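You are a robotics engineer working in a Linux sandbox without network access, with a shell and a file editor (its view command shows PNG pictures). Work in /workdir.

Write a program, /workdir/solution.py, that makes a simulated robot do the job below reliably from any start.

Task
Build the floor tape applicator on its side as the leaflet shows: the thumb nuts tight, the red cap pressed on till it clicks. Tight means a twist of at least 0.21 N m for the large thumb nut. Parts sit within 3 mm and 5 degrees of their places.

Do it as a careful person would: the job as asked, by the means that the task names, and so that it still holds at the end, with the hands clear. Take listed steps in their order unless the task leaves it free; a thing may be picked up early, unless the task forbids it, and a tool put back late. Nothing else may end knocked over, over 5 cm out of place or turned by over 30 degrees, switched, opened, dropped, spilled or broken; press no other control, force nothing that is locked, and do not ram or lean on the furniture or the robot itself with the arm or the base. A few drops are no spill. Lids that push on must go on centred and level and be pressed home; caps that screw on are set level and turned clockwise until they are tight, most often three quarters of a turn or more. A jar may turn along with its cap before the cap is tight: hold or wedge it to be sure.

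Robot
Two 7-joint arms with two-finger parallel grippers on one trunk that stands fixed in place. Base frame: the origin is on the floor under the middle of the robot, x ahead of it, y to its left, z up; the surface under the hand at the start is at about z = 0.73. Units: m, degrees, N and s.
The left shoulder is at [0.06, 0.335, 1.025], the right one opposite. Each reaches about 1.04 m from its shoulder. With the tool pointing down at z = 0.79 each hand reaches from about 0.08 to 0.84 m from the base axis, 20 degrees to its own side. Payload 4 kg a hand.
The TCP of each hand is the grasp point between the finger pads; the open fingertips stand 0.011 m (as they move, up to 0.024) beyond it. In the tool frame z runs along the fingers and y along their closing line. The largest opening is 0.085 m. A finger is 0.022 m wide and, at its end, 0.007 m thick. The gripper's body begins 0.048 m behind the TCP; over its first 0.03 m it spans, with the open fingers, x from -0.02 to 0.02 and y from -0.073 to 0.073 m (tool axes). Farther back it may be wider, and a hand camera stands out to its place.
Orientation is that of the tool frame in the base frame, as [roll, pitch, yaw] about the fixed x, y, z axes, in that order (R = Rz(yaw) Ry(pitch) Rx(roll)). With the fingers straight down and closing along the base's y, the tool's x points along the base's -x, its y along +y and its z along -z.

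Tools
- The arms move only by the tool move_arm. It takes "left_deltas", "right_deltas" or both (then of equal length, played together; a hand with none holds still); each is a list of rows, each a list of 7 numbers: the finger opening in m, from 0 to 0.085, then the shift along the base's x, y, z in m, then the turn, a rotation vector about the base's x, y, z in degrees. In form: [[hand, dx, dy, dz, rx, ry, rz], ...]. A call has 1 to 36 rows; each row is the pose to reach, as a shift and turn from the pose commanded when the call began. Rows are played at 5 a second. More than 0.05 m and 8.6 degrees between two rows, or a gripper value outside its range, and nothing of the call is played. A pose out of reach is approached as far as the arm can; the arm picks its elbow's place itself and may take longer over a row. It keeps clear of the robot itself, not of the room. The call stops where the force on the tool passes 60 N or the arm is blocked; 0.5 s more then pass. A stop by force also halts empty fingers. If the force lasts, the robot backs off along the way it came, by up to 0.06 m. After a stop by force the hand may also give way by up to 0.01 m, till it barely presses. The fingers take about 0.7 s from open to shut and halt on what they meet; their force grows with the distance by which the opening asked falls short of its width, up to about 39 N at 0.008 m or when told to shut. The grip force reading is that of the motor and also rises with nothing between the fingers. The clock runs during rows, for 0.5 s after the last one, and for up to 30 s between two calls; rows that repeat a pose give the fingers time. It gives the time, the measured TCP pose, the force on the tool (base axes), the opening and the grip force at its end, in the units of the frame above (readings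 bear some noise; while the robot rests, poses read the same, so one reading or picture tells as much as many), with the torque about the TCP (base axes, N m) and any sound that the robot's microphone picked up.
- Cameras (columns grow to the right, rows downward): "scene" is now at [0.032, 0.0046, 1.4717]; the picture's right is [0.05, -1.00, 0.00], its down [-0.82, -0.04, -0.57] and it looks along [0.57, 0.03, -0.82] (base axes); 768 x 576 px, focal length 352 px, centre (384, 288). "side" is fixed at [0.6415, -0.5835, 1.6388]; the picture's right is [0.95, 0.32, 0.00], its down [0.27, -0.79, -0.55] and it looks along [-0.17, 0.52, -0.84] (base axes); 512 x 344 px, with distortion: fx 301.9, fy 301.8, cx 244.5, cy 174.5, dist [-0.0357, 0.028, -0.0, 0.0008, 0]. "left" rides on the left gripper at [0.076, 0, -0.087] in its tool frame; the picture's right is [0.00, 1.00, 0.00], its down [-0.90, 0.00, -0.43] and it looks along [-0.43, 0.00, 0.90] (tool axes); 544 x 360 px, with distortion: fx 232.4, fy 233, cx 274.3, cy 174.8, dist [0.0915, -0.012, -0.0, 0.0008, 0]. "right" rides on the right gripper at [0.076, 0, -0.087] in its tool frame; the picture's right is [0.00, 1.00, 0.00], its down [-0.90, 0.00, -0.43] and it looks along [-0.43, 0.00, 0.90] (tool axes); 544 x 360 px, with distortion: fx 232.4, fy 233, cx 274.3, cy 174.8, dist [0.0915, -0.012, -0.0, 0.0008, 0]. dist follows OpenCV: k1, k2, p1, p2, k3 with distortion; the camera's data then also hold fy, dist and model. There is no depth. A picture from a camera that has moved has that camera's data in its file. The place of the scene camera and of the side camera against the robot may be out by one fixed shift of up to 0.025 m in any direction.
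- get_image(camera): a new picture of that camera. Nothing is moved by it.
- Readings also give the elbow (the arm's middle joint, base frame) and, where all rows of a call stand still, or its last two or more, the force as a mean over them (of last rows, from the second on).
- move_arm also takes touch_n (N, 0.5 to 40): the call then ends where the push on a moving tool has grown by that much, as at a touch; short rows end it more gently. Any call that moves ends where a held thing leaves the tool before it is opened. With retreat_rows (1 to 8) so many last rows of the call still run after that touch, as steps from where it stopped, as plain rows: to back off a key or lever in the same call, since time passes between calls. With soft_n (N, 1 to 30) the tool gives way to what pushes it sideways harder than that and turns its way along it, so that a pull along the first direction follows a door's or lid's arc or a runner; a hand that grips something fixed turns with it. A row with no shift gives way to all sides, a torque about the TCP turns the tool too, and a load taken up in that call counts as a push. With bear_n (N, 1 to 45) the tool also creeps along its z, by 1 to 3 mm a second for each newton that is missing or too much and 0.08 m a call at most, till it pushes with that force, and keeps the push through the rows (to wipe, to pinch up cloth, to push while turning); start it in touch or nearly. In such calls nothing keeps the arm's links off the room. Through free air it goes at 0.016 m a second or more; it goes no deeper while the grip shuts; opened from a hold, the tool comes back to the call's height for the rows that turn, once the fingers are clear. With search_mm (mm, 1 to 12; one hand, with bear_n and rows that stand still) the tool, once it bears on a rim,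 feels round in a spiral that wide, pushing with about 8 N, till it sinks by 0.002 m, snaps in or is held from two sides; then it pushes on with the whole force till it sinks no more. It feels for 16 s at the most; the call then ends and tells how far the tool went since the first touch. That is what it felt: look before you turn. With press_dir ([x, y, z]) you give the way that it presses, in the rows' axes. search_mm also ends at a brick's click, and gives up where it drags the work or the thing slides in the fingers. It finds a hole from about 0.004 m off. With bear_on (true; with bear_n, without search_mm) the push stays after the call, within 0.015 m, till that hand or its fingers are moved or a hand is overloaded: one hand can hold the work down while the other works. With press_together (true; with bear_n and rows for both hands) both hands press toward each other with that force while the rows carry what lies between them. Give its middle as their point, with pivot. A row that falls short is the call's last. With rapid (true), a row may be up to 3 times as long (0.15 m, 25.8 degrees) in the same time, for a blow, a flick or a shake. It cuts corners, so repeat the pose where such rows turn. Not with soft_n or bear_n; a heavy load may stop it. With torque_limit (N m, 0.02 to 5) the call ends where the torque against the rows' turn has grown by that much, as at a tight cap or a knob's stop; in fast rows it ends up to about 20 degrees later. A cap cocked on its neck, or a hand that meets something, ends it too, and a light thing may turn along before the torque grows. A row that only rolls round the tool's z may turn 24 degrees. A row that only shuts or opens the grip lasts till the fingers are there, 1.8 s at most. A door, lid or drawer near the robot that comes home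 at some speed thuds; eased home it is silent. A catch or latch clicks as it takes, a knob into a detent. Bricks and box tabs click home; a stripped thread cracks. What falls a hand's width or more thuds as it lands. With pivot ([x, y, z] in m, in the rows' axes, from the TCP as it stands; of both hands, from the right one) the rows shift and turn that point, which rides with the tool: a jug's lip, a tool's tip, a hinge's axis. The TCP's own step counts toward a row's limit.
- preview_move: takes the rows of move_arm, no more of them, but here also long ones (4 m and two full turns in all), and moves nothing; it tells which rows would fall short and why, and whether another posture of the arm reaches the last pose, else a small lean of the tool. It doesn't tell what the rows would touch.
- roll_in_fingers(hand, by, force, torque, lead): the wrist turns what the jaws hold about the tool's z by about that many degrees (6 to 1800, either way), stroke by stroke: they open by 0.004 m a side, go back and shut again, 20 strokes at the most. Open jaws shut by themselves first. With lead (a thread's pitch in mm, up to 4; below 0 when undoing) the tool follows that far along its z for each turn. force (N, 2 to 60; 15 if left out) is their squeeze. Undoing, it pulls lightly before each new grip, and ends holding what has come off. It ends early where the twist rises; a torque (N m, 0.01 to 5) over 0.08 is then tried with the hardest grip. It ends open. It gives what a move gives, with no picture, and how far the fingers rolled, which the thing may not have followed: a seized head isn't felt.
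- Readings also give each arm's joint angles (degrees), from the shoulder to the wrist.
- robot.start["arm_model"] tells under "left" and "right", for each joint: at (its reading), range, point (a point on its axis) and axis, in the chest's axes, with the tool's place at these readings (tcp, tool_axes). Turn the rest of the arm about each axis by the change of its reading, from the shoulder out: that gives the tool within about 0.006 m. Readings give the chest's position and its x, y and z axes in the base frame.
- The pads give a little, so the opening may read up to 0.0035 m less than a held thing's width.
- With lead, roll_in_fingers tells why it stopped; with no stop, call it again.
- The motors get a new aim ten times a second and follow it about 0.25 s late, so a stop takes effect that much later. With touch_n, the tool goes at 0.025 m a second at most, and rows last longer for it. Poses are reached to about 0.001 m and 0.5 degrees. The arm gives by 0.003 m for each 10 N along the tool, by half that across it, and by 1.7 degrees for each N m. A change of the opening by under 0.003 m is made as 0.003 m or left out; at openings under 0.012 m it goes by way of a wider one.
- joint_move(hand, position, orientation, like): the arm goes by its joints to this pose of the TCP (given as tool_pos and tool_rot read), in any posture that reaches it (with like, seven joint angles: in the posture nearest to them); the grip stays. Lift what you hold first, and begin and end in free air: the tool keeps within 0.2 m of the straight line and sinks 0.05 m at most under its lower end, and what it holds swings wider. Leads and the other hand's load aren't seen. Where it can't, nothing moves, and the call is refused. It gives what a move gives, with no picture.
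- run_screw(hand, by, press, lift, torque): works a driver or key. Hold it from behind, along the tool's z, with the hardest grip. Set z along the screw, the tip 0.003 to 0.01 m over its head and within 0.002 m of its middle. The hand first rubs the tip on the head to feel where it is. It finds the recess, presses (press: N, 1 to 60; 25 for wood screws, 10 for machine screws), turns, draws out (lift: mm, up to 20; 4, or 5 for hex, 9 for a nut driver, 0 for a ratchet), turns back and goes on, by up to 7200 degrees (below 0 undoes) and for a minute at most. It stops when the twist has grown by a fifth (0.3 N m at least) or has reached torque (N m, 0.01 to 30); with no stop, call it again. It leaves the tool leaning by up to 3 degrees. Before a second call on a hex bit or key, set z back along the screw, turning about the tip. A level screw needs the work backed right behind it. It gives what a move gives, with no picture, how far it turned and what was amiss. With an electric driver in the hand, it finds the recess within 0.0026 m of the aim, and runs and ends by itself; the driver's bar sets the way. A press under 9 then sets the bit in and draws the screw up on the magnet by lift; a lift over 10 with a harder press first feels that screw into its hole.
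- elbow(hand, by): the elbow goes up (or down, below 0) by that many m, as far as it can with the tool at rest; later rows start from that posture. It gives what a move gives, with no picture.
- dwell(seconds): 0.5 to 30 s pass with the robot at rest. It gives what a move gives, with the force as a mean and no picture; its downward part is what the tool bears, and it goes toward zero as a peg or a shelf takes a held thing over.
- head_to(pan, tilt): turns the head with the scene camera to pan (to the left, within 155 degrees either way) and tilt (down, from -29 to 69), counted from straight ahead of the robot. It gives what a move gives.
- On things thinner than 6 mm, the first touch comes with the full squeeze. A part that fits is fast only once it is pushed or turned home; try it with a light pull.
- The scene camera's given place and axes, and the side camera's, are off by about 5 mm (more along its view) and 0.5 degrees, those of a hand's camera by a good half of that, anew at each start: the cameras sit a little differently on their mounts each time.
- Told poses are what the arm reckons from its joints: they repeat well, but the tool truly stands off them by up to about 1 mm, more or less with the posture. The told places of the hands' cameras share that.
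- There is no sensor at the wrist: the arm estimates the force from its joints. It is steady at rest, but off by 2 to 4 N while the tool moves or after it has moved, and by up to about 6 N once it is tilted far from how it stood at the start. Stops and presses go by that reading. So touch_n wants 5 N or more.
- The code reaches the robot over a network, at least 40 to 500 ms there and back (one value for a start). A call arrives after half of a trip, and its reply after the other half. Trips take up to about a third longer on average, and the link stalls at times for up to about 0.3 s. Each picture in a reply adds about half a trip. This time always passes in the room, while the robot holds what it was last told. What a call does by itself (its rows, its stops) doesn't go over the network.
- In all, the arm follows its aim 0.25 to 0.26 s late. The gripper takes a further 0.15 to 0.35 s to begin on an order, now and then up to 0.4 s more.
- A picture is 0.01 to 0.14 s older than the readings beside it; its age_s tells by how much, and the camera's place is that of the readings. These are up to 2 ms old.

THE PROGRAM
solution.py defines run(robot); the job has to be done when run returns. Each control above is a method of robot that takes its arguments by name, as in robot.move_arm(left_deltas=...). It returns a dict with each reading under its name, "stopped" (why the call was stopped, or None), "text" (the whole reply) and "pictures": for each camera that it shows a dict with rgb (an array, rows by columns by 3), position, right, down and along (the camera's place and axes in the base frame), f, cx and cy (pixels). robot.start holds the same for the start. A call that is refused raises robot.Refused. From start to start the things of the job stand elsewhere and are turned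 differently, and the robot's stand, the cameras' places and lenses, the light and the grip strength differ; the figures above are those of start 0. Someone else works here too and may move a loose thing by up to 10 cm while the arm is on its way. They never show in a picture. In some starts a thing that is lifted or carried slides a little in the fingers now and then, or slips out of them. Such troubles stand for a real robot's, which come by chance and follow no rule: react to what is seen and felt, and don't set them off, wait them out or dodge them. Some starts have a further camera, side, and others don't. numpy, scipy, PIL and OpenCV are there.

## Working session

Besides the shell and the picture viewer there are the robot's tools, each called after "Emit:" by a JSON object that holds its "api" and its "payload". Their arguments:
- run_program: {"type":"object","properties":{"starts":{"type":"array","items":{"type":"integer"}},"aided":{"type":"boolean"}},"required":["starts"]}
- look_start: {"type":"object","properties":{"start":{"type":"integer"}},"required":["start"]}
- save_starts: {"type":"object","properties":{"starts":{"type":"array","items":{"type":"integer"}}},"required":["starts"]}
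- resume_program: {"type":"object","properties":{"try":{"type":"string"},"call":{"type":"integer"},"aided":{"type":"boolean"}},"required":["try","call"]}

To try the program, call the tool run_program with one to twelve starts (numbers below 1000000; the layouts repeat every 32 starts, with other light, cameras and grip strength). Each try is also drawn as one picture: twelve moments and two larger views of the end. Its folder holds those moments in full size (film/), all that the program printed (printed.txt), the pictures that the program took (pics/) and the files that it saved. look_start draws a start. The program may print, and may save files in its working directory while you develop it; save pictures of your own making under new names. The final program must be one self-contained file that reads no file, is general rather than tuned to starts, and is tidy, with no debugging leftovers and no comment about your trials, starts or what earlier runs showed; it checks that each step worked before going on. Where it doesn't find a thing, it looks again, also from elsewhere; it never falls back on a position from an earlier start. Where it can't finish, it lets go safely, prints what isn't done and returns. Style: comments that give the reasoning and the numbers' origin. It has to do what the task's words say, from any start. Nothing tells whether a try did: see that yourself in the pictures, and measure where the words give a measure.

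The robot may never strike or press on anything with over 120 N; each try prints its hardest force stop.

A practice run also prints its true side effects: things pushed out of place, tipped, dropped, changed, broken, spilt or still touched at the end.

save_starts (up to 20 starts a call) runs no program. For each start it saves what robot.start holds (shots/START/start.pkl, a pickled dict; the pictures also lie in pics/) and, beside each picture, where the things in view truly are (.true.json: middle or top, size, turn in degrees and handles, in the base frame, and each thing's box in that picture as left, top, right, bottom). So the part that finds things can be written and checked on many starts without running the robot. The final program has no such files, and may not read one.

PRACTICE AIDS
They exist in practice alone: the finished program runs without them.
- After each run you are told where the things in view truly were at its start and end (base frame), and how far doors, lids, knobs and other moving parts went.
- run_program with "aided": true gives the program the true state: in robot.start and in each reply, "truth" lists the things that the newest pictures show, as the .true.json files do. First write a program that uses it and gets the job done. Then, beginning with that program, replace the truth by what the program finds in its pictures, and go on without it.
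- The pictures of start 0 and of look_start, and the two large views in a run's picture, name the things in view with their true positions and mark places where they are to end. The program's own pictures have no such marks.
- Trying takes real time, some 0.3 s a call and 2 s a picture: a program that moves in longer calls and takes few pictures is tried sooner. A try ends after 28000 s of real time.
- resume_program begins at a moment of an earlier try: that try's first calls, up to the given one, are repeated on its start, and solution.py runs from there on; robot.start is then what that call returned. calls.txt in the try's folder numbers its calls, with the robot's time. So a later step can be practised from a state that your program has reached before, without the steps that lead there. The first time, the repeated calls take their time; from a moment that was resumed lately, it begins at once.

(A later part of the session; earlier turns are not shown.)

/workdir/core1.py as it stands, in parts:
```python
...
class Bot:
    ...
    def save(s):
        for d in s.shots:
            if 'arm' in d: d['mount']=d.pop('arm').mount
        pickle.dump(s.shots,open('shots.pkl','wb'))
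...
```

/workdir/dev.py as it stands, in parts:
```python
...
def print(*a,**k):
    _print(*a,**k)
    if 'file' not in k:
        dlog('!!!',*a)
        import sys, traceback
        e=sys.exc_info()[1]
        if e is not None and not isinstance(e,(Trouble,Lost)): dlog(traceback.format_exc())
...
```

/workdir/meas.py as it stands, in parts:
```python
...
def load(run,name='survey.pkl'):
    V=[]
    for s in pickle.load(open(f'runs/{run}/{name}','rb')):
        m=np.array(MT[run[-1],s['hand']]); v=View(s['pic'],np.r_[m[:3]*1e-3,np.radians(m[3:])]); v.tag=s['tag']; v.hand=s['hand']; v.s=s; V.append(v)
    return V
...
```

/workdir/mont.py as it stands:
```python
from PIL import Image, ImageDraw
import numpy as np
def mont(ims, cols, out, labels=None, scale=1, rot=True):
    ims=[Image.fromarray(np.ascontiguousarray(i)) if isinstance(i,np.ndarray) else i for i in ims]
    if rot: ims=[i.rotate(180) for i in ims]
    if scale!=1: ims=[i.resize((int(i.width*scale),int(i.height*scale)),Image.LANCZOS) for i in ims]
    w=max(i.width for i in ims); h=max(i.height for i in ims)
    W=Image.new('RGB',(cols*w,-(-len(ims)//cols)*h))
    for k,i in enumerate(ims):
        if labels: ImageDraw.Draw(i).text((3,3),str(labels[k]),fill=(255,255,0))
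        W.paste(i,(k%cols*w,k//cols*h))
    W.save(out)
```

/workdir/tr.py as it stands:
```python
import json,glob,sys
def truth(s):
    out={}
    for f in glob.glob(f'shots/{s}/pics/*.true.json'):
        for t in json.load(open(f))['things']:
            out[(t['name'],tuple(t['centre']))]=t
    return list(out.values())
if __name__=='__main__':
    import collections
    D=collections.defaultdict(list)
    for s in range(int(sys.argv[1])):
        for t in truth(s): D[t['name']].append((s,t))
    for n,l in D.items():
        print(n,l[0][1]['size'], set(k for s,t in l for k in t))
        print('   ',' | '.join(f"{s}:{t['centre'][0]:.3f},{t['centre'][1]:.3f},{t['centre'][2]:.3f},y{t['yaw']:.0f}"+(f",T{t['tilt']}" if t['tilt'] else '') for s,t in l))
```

```bash
cd /workdir && ls runs/036_start30/pics | head -8; ls runs/036_start30/pics | grep png | tr '\n' ' ' | cut -c1-4000; cat runs/036_start30/pics/$(ls runs/036_start30/pics | grep json | sed -n 80p); echo; cat lib.py; grep -n get_image runs/036_start30/calls.txt | awk '{print NR":"$1"@"$2}' | sed -n 55,150p | tr '\n' ' '
```

```text
000_left.json
000_left.png
000_right.json
000_right.png
000_scene.json
000_scene.png
000_side.json
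000_side.png
000_left.png 000_right.png 000_scene.png 000_side.png 008_scene.png 010_left.png 013_left.png 016_left.png 020_left.png 022_left.png 025_left.png 027_left.png 030_left.png 032_left.png 035_left.png 039_right.png 041_right.png 044_right.png 048_right.png 050_right.png 053_right.png 055_right.png 058_right.png 060_right.png 063_right.png 066_right.png 068_right.png 076_right.png 079_right.png 087_right.png 090_right.png 092_right.png 100_right.png 102_right.png 111_right.png 115_left.png 117_left.png 125_left.png 127_left.png 135_left.png 139_right.png 141_right.png 149_right.png 151_right.png 159_right.png 162_left.png 165_left.png 172_left.png 174_left.png 182_left.png 186_left.png 189_right.png 191_right.png 199_right.png 201_right.png 209_right.png 212_left.png 214_left.png 222_left.png 224_left.png 232_left.png 235_left.png 237_left.png 247_left.png 249_left.png 257_left.png 260_right.png 262_right.png 270_right.png 272_right.png 279_right.png 283_left.png 285_left.png 292_left.png 294_left.png 302_left.png 305_right.png 307_right.png 316_right.png 318_right.png 325_right.png 327_right.png 332_right.png 335_right.png 338_right.png 341_right.png 347_left.png 350_left.png 352_left.png 355_left.png 358_left.png 362_left.png 365_left.png 368_left.png 370_left.png 373_left.png 375_left.png 378_left.png 382_left.png 385_left.png 388_left.png 391_left.png 393_left.png 396_left.png 407_left.png 410_left.png 413_left.png 416_left.png 420_left.png 423_left.png 427_left.png 430_left.png 434_left.png 439_right.png 442_right.png 451_right.png 453_right.png 458_right.png 462_right.png 464_right.png 467_right.png 474_right.png 476_right.png 480_right.png 483_right.png 485_right.png 487_right.png 490_right.png 492_right.png 494_right.png 496_right.png 498_right.png 500_right.png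 502_right.png 505_right.png 508_right.png 513_left.png 515_left.png 517_left.png 519_left.png 521_left.png 523_left.png 525_left.png 527_left.png 529_left.png 531_left.png 533_left.png 536_left.png 538_left.png 540_left.png 542_left.png 544_left.png 547_right.png 549_right.png 552_right.png 555_right.png 557_right.png 559_right.png 563_right.png 566_left.png 568_left.png 570_left.png 572_left.png 574_left.png 576_left.png 578_left.png 580_left.png 582_left.png 584_left.png 586_left.png 588_left.png 590_left.png 593_left.png 595_left.png 597_left.png 600_right.png 602_right.png 604_right.png 606_right.png 608_right.png 610_right.png 612_right.png 614_right.png 616_right.png 618_right.png 621_right.png 625_right.png 627_right.png 629_right.png 632_right.png 634_right.png 636_right.png 639_right.png 642_right.png 644_right.png 646_right.png 649_right.png 
{"position": [0.5604, -0.0429, 0.9603], "right": [-0.4883, -0.8727, -0.0042], "down": [-0.7589, 0.4223, 0.4958], "along": [-0.4308, 0.2453, -0.8685], "f": 232.4, "cx": 274.3, "cy": 174.8, "fy": 233.0, "dist": [0.0915, -0.012, -0.0, 0.0008, 0], "model": "radial", "age_s": 0.029}
import pickle,time,glob,os
exec(''.join(open(f).read() for f in sorted(glob.glob('/workdir/src/[a-g]_*.py'))))
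np.set_printoptions(precision=2,suppress=True,linewidth=200)
from mont import mont
def shots(run): return [d for f in sorted(glob.glob(f'/workdir/runs/{run}/shots*.pkl')) for d in pickle.load(open(f,'rb'))]
def mkview(d,cam=None):
    if cam is None: cam=Camera(); cam.mount=d.get('mount',np.zeros(6))
    v=View(d['pic'],cam,d.get('hand')); v.n=d['n']; return v
def draw(v,bodies,scale=1,box=None):
    im=cv2.resize(v.rgb.clip(0,255).astype(np.uint8),None,fx=scale,fy=scale,interpolation=cv2.INTER_CUBIC)
    for b in bodies:
        for u in (v.project(b.edges(v.p)[:,:3])+0.5)*scale-0.5:
            if 0<=u[0]<im.shape[1]-1 and 0<=u[1]<im.shape[0]-1: im[int(u[1]+.5),int(u[0]+.5)]=(0,255,255)
    if box is not None:
        c=(v.project(box[0])*scale).astype(int); h=box[1]; im=np.pad(im,((h,h),(h,h),(0,0))); c=np.clip(c,0,[im.shape[1]-2*h,im.shape[0]-2*h]); im=im[c[1]:c[1]+2*h,c[0]:c[0]+2*h]
    return im
import json
from tr import truth as _truth
NAMES={'applicator wheel':WHEEL,'axle spacer':SPACER,'pressure roller':PRESSURE,'guide roller':GUIDE,'spool disc':DISC,'blue court tape roll':TAPE,'spool hub':HUB,'applicator handle':HANDLE,'side frame':FRAME,'steel washer':WASHER,'large thumb nut':NUT,'spool cap':CAP}
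def tbody(t):
    sh=NAMES.get(t['name'])
    if sh is None: return None
    R=spin(t['yaw'])
    if t.get('tilt'): R=turn([0,t['tilt'],0])@R
    return Body(sh,np.array(t['centre'])-R@sh.middle,R)
def tthings(s):
    T=[]
    for d in shots(RUNS[s])[::-1]:
        for t in d['truth'] or []:
            if not any(o['name']==t['name'] and length(np.array(o['centre'])-t['centre'])<0.02 for o in T): T.append(t)
    for t in _truth(s):
        if not any(o['name']==t['name'] and length(np.array(o['centre'])-t['centre'])<0.02 for o in T): T.append(t)
    return T
def tbodies(s):
    out=[b for b in map(tbody,tthings(s)) if b]
    sf=[b for b in out if b.shape is FRAME][0]
    return out+[Body(BASE,at_height(sf.middle-[0.0075,0.2452,0],0.74),spin(-90))]
RUNS={s:f'011_start{s}' for s in (1,2,4,5,6,7,10,14,11)}; RUNS.update({8:'012_start8',9:'012_start9'})
def survey_views(s):
    S=shots(RUNS[s]); out={}
    for h in('left','right'):
        L=[d for d in S if d['cam']==h]
        if len(L)<6: continue
        c=Camera(); c.mount=L[-1]['mount']; out[h]=[mkview(d,c) for d in L]
    return out
def crop(v,p,bodies=(),h=24,sc=6,col=None):
    c=v.project(p).astype(int); src=v.rgb if col is None else np.dstack([v.colour(col)]*3)
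    im=np.pad(src,((h,h),(h,h),(0,0)))[c[1]:c[1]+2*h,c[0]:c[0]+2*h].clip(0,255).astype(np.uint8)
    if im.shape[:2]!=(2*h,2*h): return np.zeros((2*h*sc,2*h*sc,3),np.uint8)
    im=cv2.resize(im,None,fx=sc,fy=sc,interpolation=cv2.INTER_CUBIC)
    for b in bodies:
        for u in ((v.project(b.edges(v.p)[:,:3])-c+h+0.5)*sc-0.5).round().astype(int): cv2.circle(im,(int(u[0]),int(u[1])),1,(0,255,255),-1)
    return im
def setup(s):
    V=survey_views(s); B=tbodies(s)
    be=Bench(calibrate(V['left'][0].camera,V['left'][:5],B[-1])[0])
    for h in V: be.learn_mat_colour(V[h][:5])
    views=sum(V.values(),[]); be.map_table(views); return be,views,B
55:188:188@384.9 56:190:190@387.4 57:197:197@400.2 58:200:200@406.3 59:202:202@408.7 60:211:211@427.9 61:213:213@431.4 62:220:220@447.6 63:223:223@454.7 64:225:225@457.0 65:232:232@469.7 66:234:234@472.2 67:241:241@487.4 68:244:244@493.3 69:246:246@496.0 70:253:253@508.2 71:255:255@510.9 72:262:262@523.2 73:265:265@531.5 74:267:267@534.6 75:275:275@548.6 76:277:277@551.1 77:284:284@564.0 78:286:286@568.5 79:290:290@576.5 80:293:293@585.2 81:296:296@590.8 82:299:299@596.4 83:304:304@612.9 84:307:307@616.4 85:309:309@618.1 86:312:312@625.0 87:315:315@631.1 88:318:318@639.8 89:321:321@646.9 90:324:324@652.5 91:326:326@658.2 92:329:329@661.8 93:331:331@663.4 94:334:334@670.2 95:337:337@676.3 96:340:340@685.0 97:343:343@690.6 98:346:346@696.2 99:348:348@702.2 100:351:351@706.4 101:361:361@721.9 102:364:364@729.7 103:367:367@735.9 104:370:370@744.6 105:373:373@750.2 106:376:376@755.8 107:380:380@771.4 108:383:383@777.0 109:387:387@784.4 110:391:391@802.7 111:394:394@808.2 112:403:403@824.0 113:405:405@826.7 114:410:410@834.8 115:413:413@838.7 116:415:415@842.3 117:418:418@847.1 118:425:425@859.5 119:427:427@862.2 120:431:431@869.4 121:434:434@873.4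 122:436:436@877.0 123:438:438@881.2 124:440:440@885.4 125:442:442@888.9 126:444:444@891.4 127:446:446@895.6 128:448:448@899.8 129:450:450@902.3 130:452:452@915.0 131:455:455@920.5 132:458:458@926.1 133:462:462@943.6 134:464:464@947.8 135:466:466@951.9 136:468:468@955.4 137:470:470@958.0 138:472:472@962.2 139:474:474@966.4 140:476:476@968.9 141:478:478@974.9 142:480:480@979.0 143:482:482@983.2 144:484:484@987.1 145:486:486@989.7 146:488:488@993.9 147:490:490@998.0 148:492:492@1000.6 149:495:495@1011.0 150:497:497@1015.3 
```

```bash
cd /workdir && cat > pl.py <<'EOF'
from lib import *
from PIL import Image
def piclist(run):
    fs=sorted(f for f in glob.glob(f'/workdir/runs/{run}/pics/*.png') if '/000_' not in f)
    cs=[int(l.split()[0]) for l in open(f'/workdir/runs/{run}/calls.txt') if 'get_image' in l]
    return dict(zip(cs,fs))
def loadpic(f):
    d=json.load(open(f[:-4]+'.json')); d['rgb']=np.array(Image.open(f).convert('RGB')); return d
CAMR=np.array([[0,1,0],[-0.90,0,-0.43],[-0.43,0,0.90]]).T
EOF
cat > t60.py <<'EOF'
from pl import *
import sys
P=piclist(sys.argv[1]); a,b=int(sys.argv[2]),int(sys.argv[3])
ims=[]
for c,f in P.items():
    if a<=c<=b:
        im=loadpic(f)['rgb'].copy(); cv2.putText(im,f'{c} {os.path.basename(f)}',(5,18),0,0.6,(255,255,0),2); ims.append(im)
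while len(ims)%3: ims.append(ims[0]*0)
Image.fromarray(np.vstack([np.hstack(ims[i:i+3]) for i in range(0,len(ims),3)])).save('m.png')
EOF
python3 t60.py 036_start30 262 307; cp m.png m1.png; python3 t60.py 036_start30 309 346; cp m.png m2.png;  python3 t60.py 036_start30 348 405; cp m.png m3.png
```

```text
(no output)
```

View /workdir/m1.png

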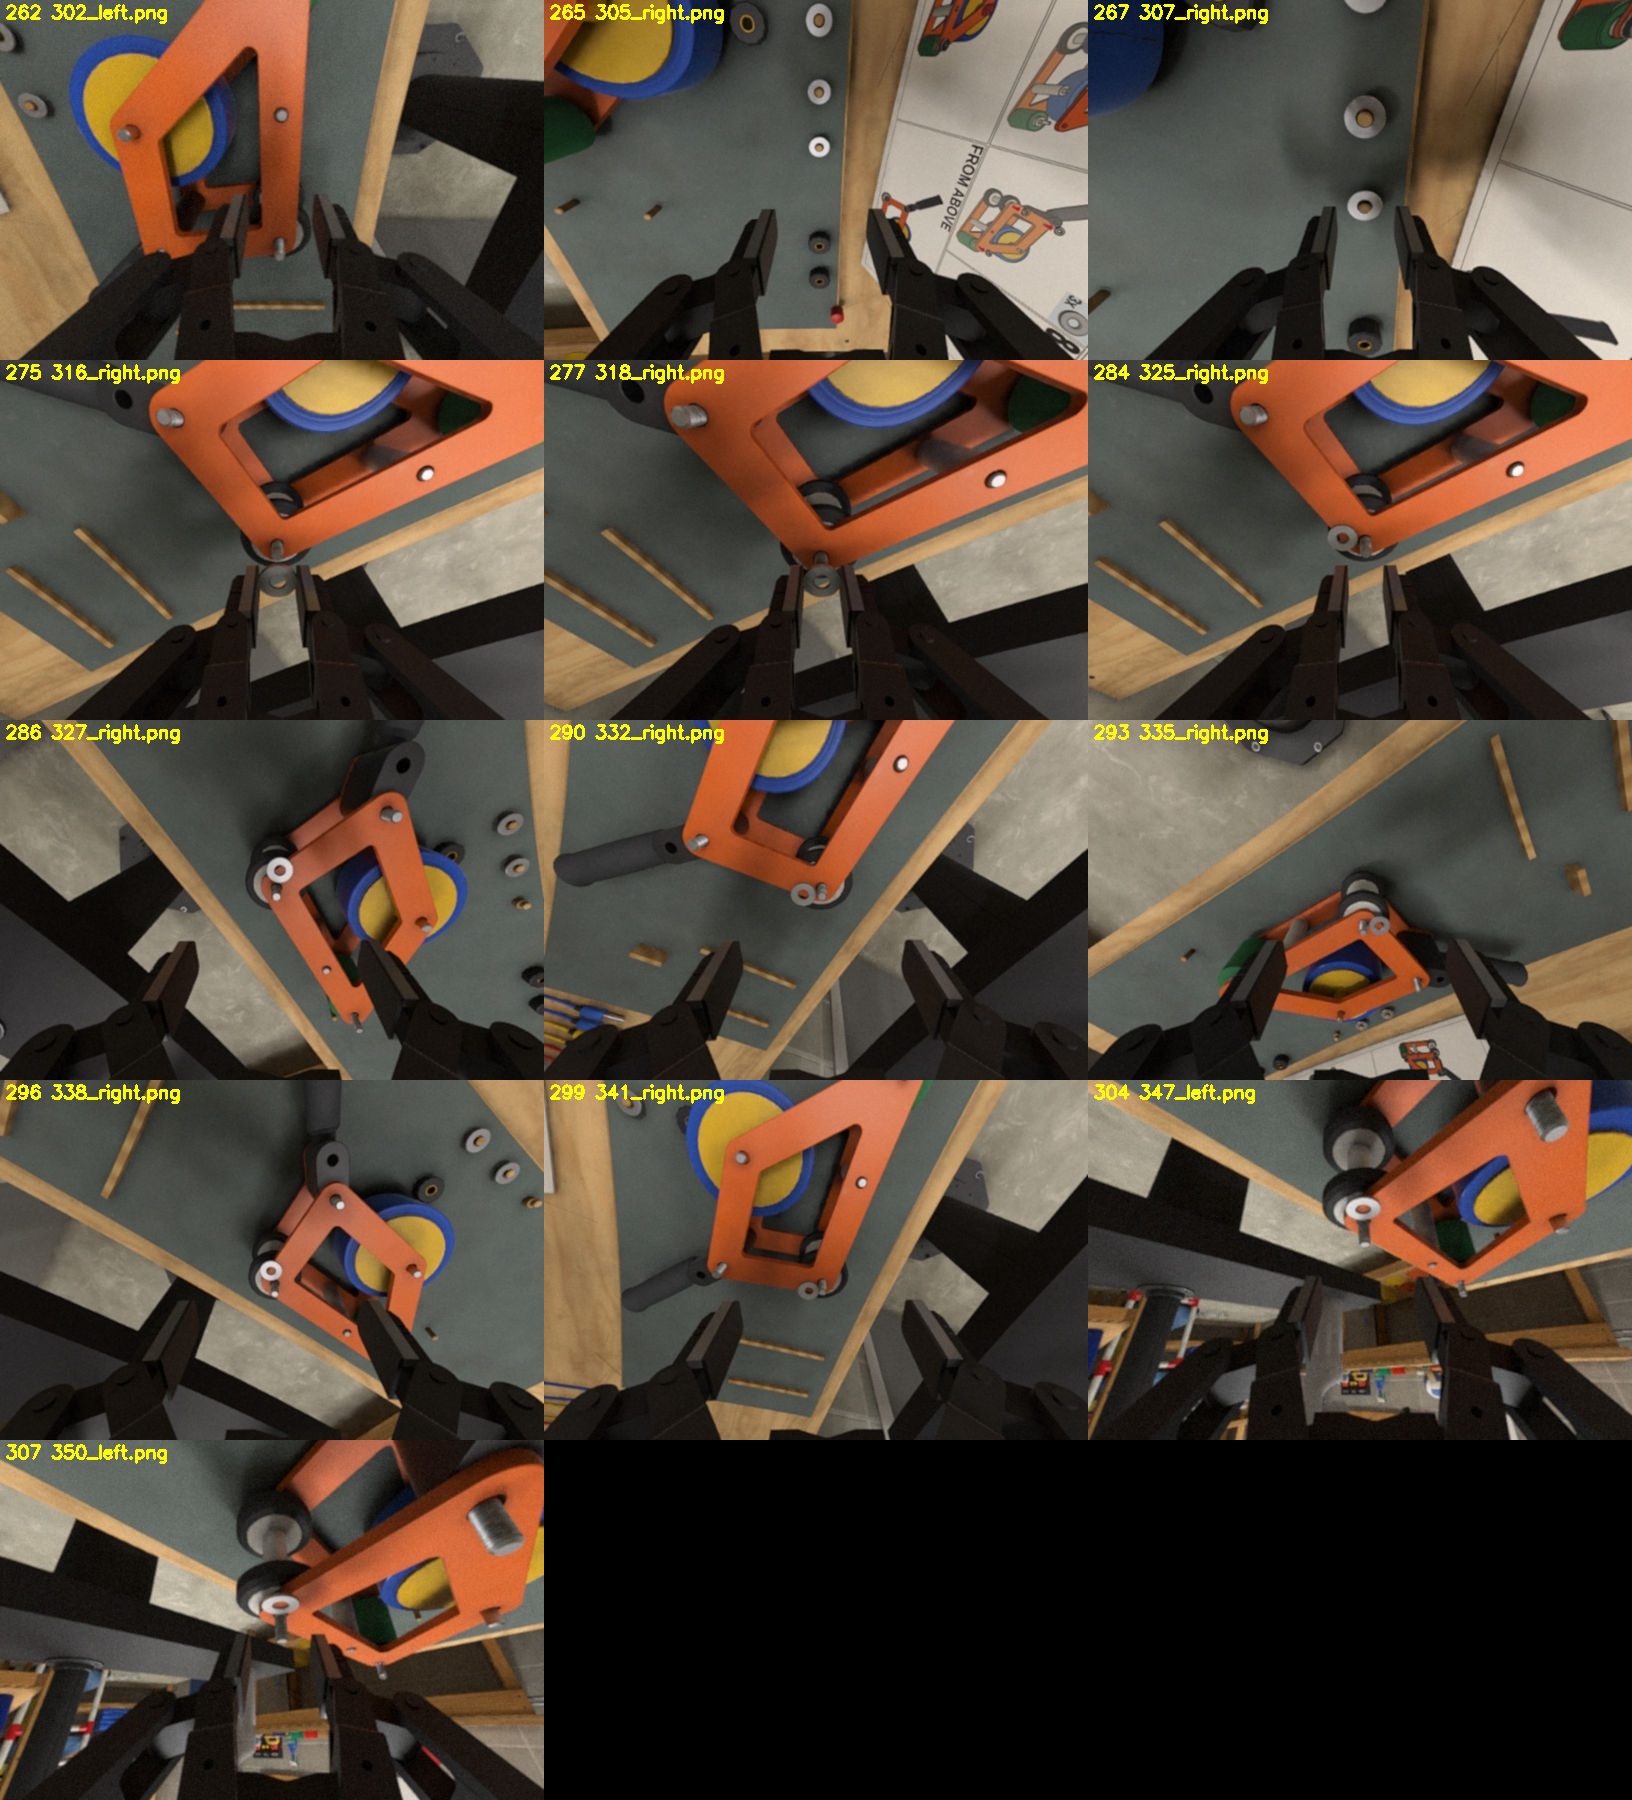

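```bash
cd /workdir && sed -n 262,300p runs/036_start30/calls.txt | tr '\n' ';'
```

```text
262 523.2 s get_image;263 527.7 s move_arm;264 531.1 s move_arm;265 531.5 s get_image;266 534.3 s move_arm;267 534.6 s get_image;268 535.9 s move_arm;269 537.4 s move_arm;270 539.0 s move_arm;271 540.7 s move_arm;272 542.9 s move_arm;273 545.6 s move_arm;274 548.3 s move_arm;275 548.6 s get_image;276 550.8 s move_arm;277 551.1 s get_image;278 552.8 s move_arm;279 556.0 s move_arm;280 557.2 s move_arm;281 560.3 s move_arm;282 562.0 s move_arm;283 563.6 s move_arm;284 564.0 s get_image;285 568.2 s move_arm;286 568.5 s get_image;287 571.7 s move_arm;288 574.3 s move_arm;289 576.2 s elbow;290 576.5 s get_image;291 581.0 s move_arm;292 584.8 s move_arm;293 585.2 s get_image;294 588.0 s move_arm;295 590.4 s move_arm;296 590.8 s get_image;297 593.6 s move_arm;298 596.1 s move_arm;299 596.4 s get_image;300 602.4 s move_arm;
```

View /workdir/m3.png

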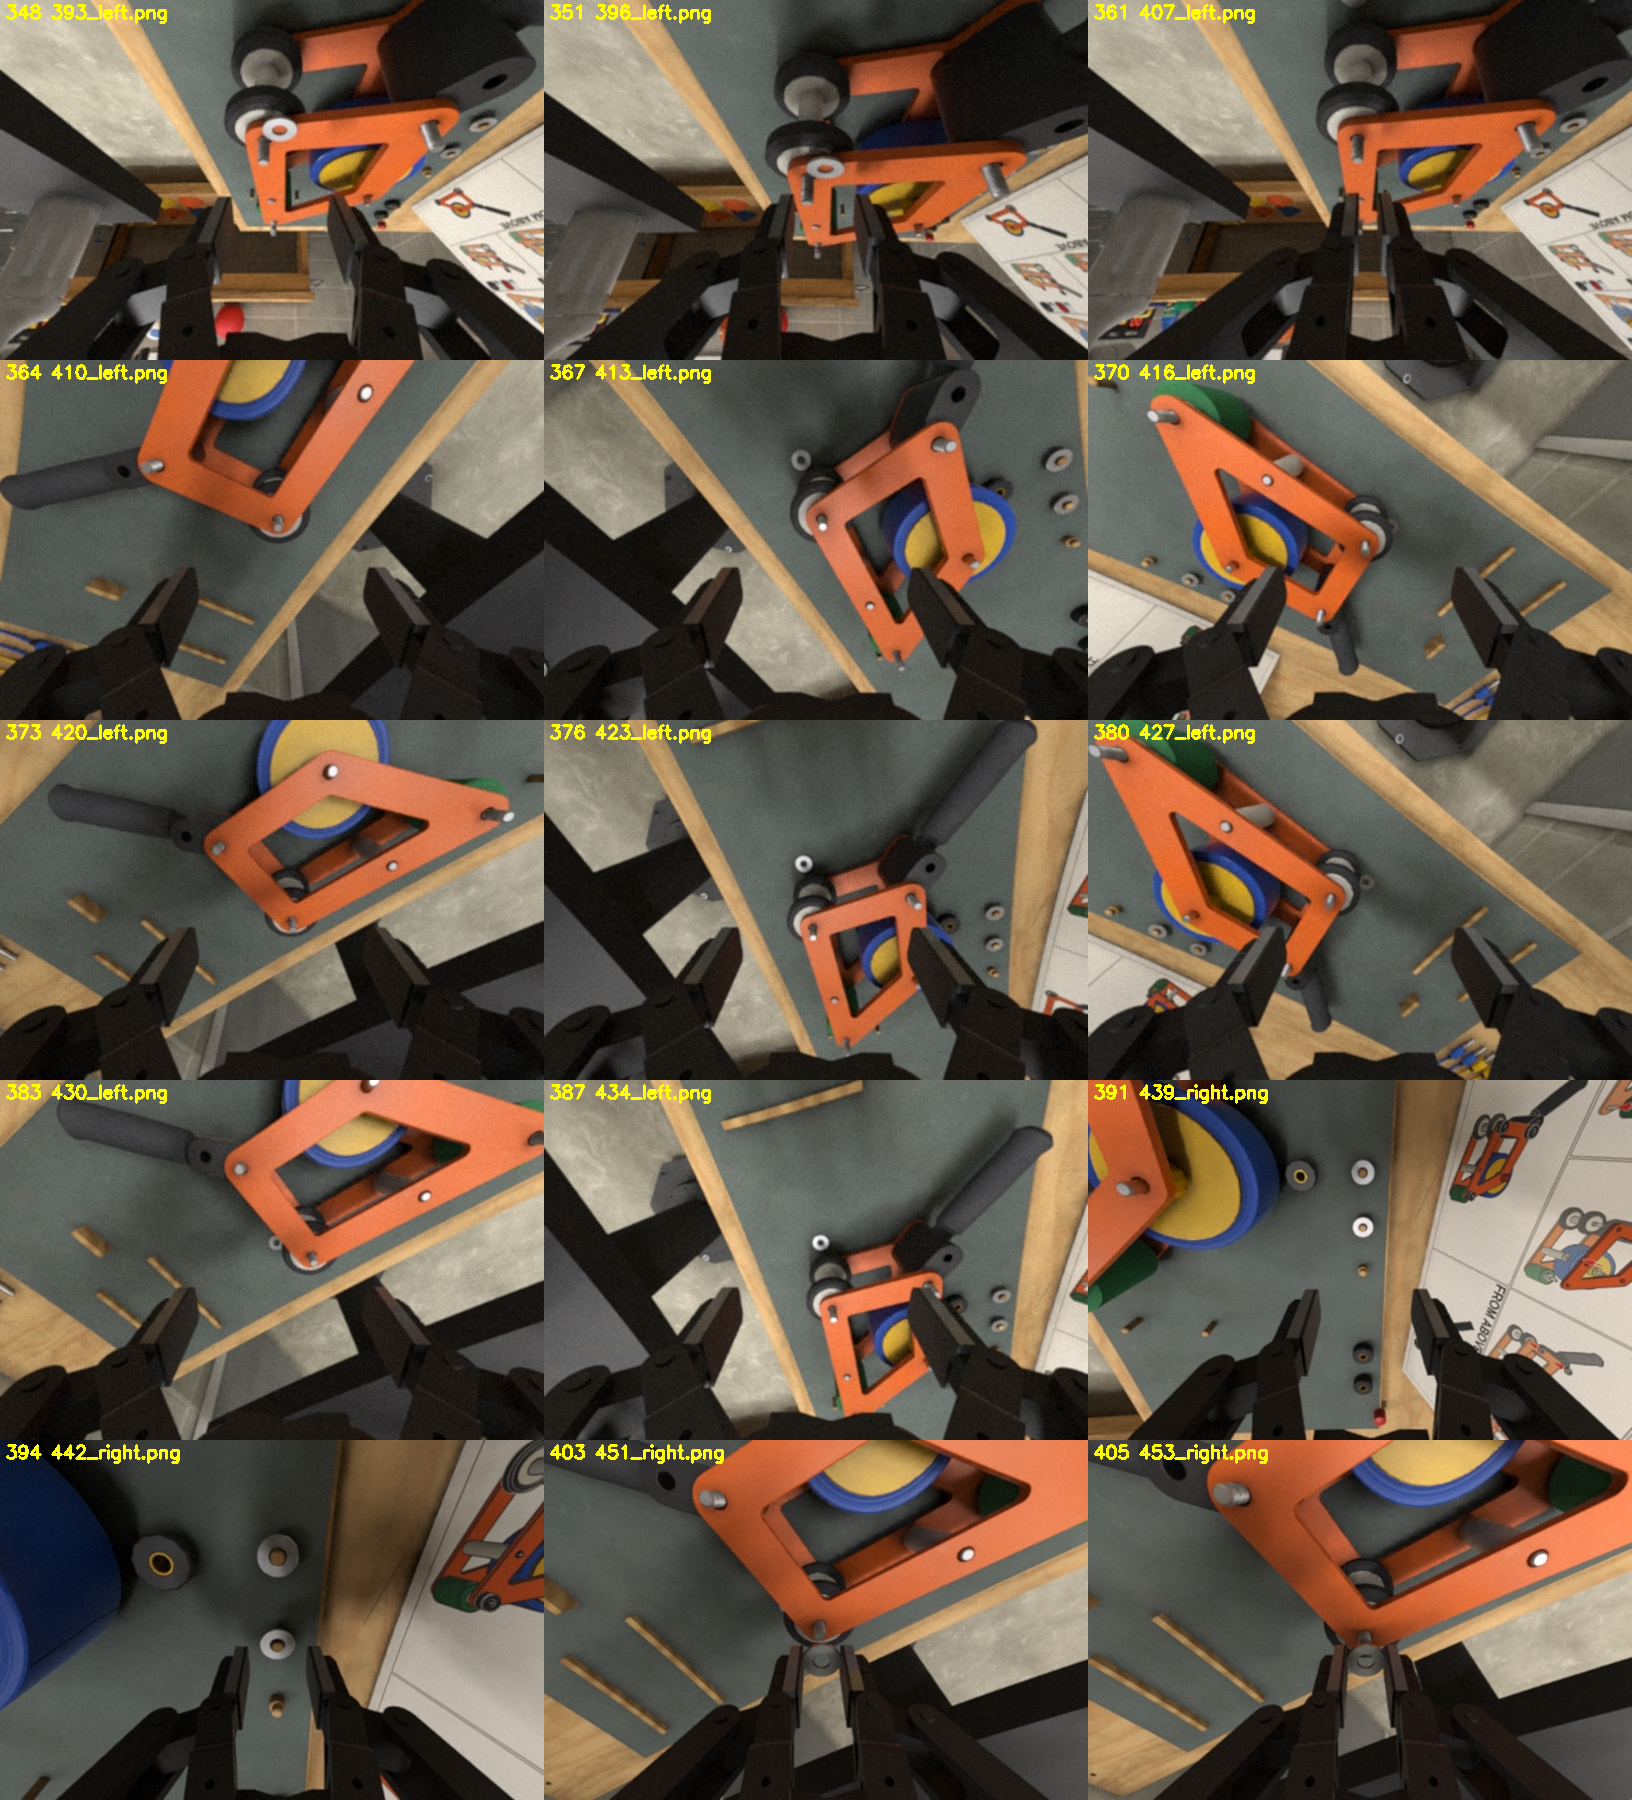

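```bash
cd /workdir && cp final.py final_036.py && cp -r src src_036 && cat > solution.py <<'EOF'
def run(robot):
    for h in ("left", "right"):
        print(h, [robot.start[h + k] for k in ("_tool_pos", "_tool_rot", "_finger_gap", "_grip_force", "_wrist_force")])
        r = robot.get_image(camera=h)
        for t in r.get("truth") or []:
            if "washer" in t["name"] or "chassis" in t["name"] or "wheel" in t["name"]:
                print("  ", t)
EOF
```

```text
(no output)
```

Emit:
{"api": "resume_program", "payload": {"try": "036_start30", "call": 279, "aided": true}}

```text
start 30: the program ran to its end; ended at 557 s after 2 calls; force stops 0; side effects: taper washer2 is still touched; picture: runs/037_start30/film.png
truly, at the start (base frame, m): applicator wheel middle [0.706, 0.15, 0.748], turned 109.0 degrees; applicator wheel middle [0.703, 0.23, 0.748], turned -90.0 degrees; axle spacer middle [0.77, 0.17, 0.751], turned 71.0 degrees; pressure roller middle [0.522, -0.321, 0.777], turned 116.0 degrees; guide roller middle [0.434, -0.341, 0.777], turned 83.0 degrees; spool disc middle [0.623, -0.3, 0.75], turned -103.0 degrees; blue court tape roll middle [0.43, -0.453, 0.765], turned -71.0 degrees; spool hub middle [0.611, -0.419, 0.765], turned -1.0 degrees; applicator handle middle [0.623, 0.264, 0.777], turned -90.0 degrees; side frame middle [0.496, 0.245, 0.752], turned -90.0 degrees; steel washer middle [0.718, -0.095, 0.749], turned -90.0 degrees; steel washer middle [0.718, -0.15, 0.749], turned -90.0 degrees; steel washer middle [0.718, -0.205, 0.749], turned -90.0 degrees; large thumb nut middle [0.659, -0.098, 0.747], turned -38.0 degrees; large thumb nut middle [0.718, -0.338, 0.747], turned -90.0 degrees; large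 thumb nut middle [0.718, -0.401, 0.747], turned -90.0 degrees
truly, at the end (base frame, m): applicator wheel middle [0.487, 0.0, 0.76], turned 111.0 degrees; applicator wheel middle [0.488, -0.001, 0.818], turned -89.0 degrees; axle spacer middle [0.487, 0.0, 0.789], turned 37.0 degrees; pressure roller middle [0.485, -0.181, 0.789], turned 102.0 degrees; guide roller middle [0.485, -0.105, 0.789], turned 23.0 degrees; spool disc middle [0.583, -0.095, 0.762], turned -75.0 degrees; blue court tape roll middle [0.584, -0.094, 0.781], turned -39.0 degrees; spool hub middle [0.583, -0.095, 0.801], turned 32.0 degrees; applicator handle middle [0.637, 0.061, 0.789], turned 46.0 degrees; side frame middle [0.536, -0.085, 0.83], turned -89.0 degrees; steel washer middle [0.718, -0.095, 0.749], turned -90.0 degrees; steel washer middle [0.718, -0.15, 0.749], turned -90.0 degrees; steel washer middle [0.488, -0.001, 0.851], turned 151.0 degrees; large thumb nut middle [0.659, -0.098, 0.747], turned -38.0 degrees; large thumb nut middle [0.718, -0.338, 0.747], turned -90.0 degrees; large thumb nut middle [0.718, -0.401, 0.747], turned -90.0 degrees
left [[0.3003, 0.3805, 1.0003], [-179.6, 0.2, -90.4], 0.0852, 0.0, [-0.7, 1.0, 1.1]]
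   {'name': 'applicator wheel', 'centre': [0.487, 0.0, 0.76], 'size': [0.058, 0.058, 0.016], 'yaw': 111.0, 'tilt': 0, 'foot_top_z': [0.752, 0.768]}
   {'name': 'applicator wheel', 'centre': [0.488, -0.001, 0.818], 'size': [0.058, 0.058, 0.016], 'yaw': -89.0, 'tilt': 0, 'foot_top_z': [0.81, 0.826]}
   {'name': 'steel washer', 'centre': [0.718, -0.095, 0.749], 'size': [0.022, 0.022, 0.002], 'yaw': -90.0, 'tilt': 0, 'foot_top_z': [0.748, 0.75]}
   {'name': 'steel washer', 'centre': [0.718, -0.15, 0.749], 'size': [0.022, 0.022, 0.002], 'yaw': -90.0, 'tilt': 0, 'foot_top_z': [0.748, 0.75]}
   {'name': 'steel washer', 'centre': [0.488, -0.001, 0.851], 'size': [0.022, 0.022, 0.002], 'yaw': 151.0, 'tilt': 7, 'foot_top_z': [0.849, 0.853]}
right [[0.4887, -0.0014, 0.8707], [-179.7, 4.3, -29.3], 0.022, 19.3, [-1.5, 2.1, 2.6]]
   {'name': 'applicator wheel', 'centre': [0.487, 0.0, 0.76], 'size': [0.058, 0.058, 0.016], 'yaw': 111.0, 'tilt': 0, 'foot_top_z': [0.752, 0.768]}
   {'name': 'applicator wheel', 'centre': [0.488, -0.001, 0.818], 'size': [0.058, 0.058, 0.016], 'yaw': -89.0, 'tilt': 0, 'foot_top_z': [0.81, 0.826]}
   {'name': 'steel washer', 'centre': [0.718, -0.095, 0.749], 'size': [0.022, 0.022, 0.002], 'yaw': -90.0, 'tilt': 0, 'foot_top_z': [0.748, 0.75]}
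   {'name': 'steel washer', 'centre': [0.718, -0.15, 0.749], 'size': [0.022, 0.022, 0.002], 'yaw': -90.0, 'tilt': 0, 'foot_top_z': [0.748, 0.75]}
   {'name': 'steel washer', 'centre': [0.488, -0.001, 0.851], 'size': [0.022, 0.022, 0.002], 'yaw': 151.0, 'tilt': 7, 'foot_top_z': [0.849, 0.853]}
```

```bash
ls /workdir/runs | tail -3
```

```text
036_start31
036_start33
037_start30
```

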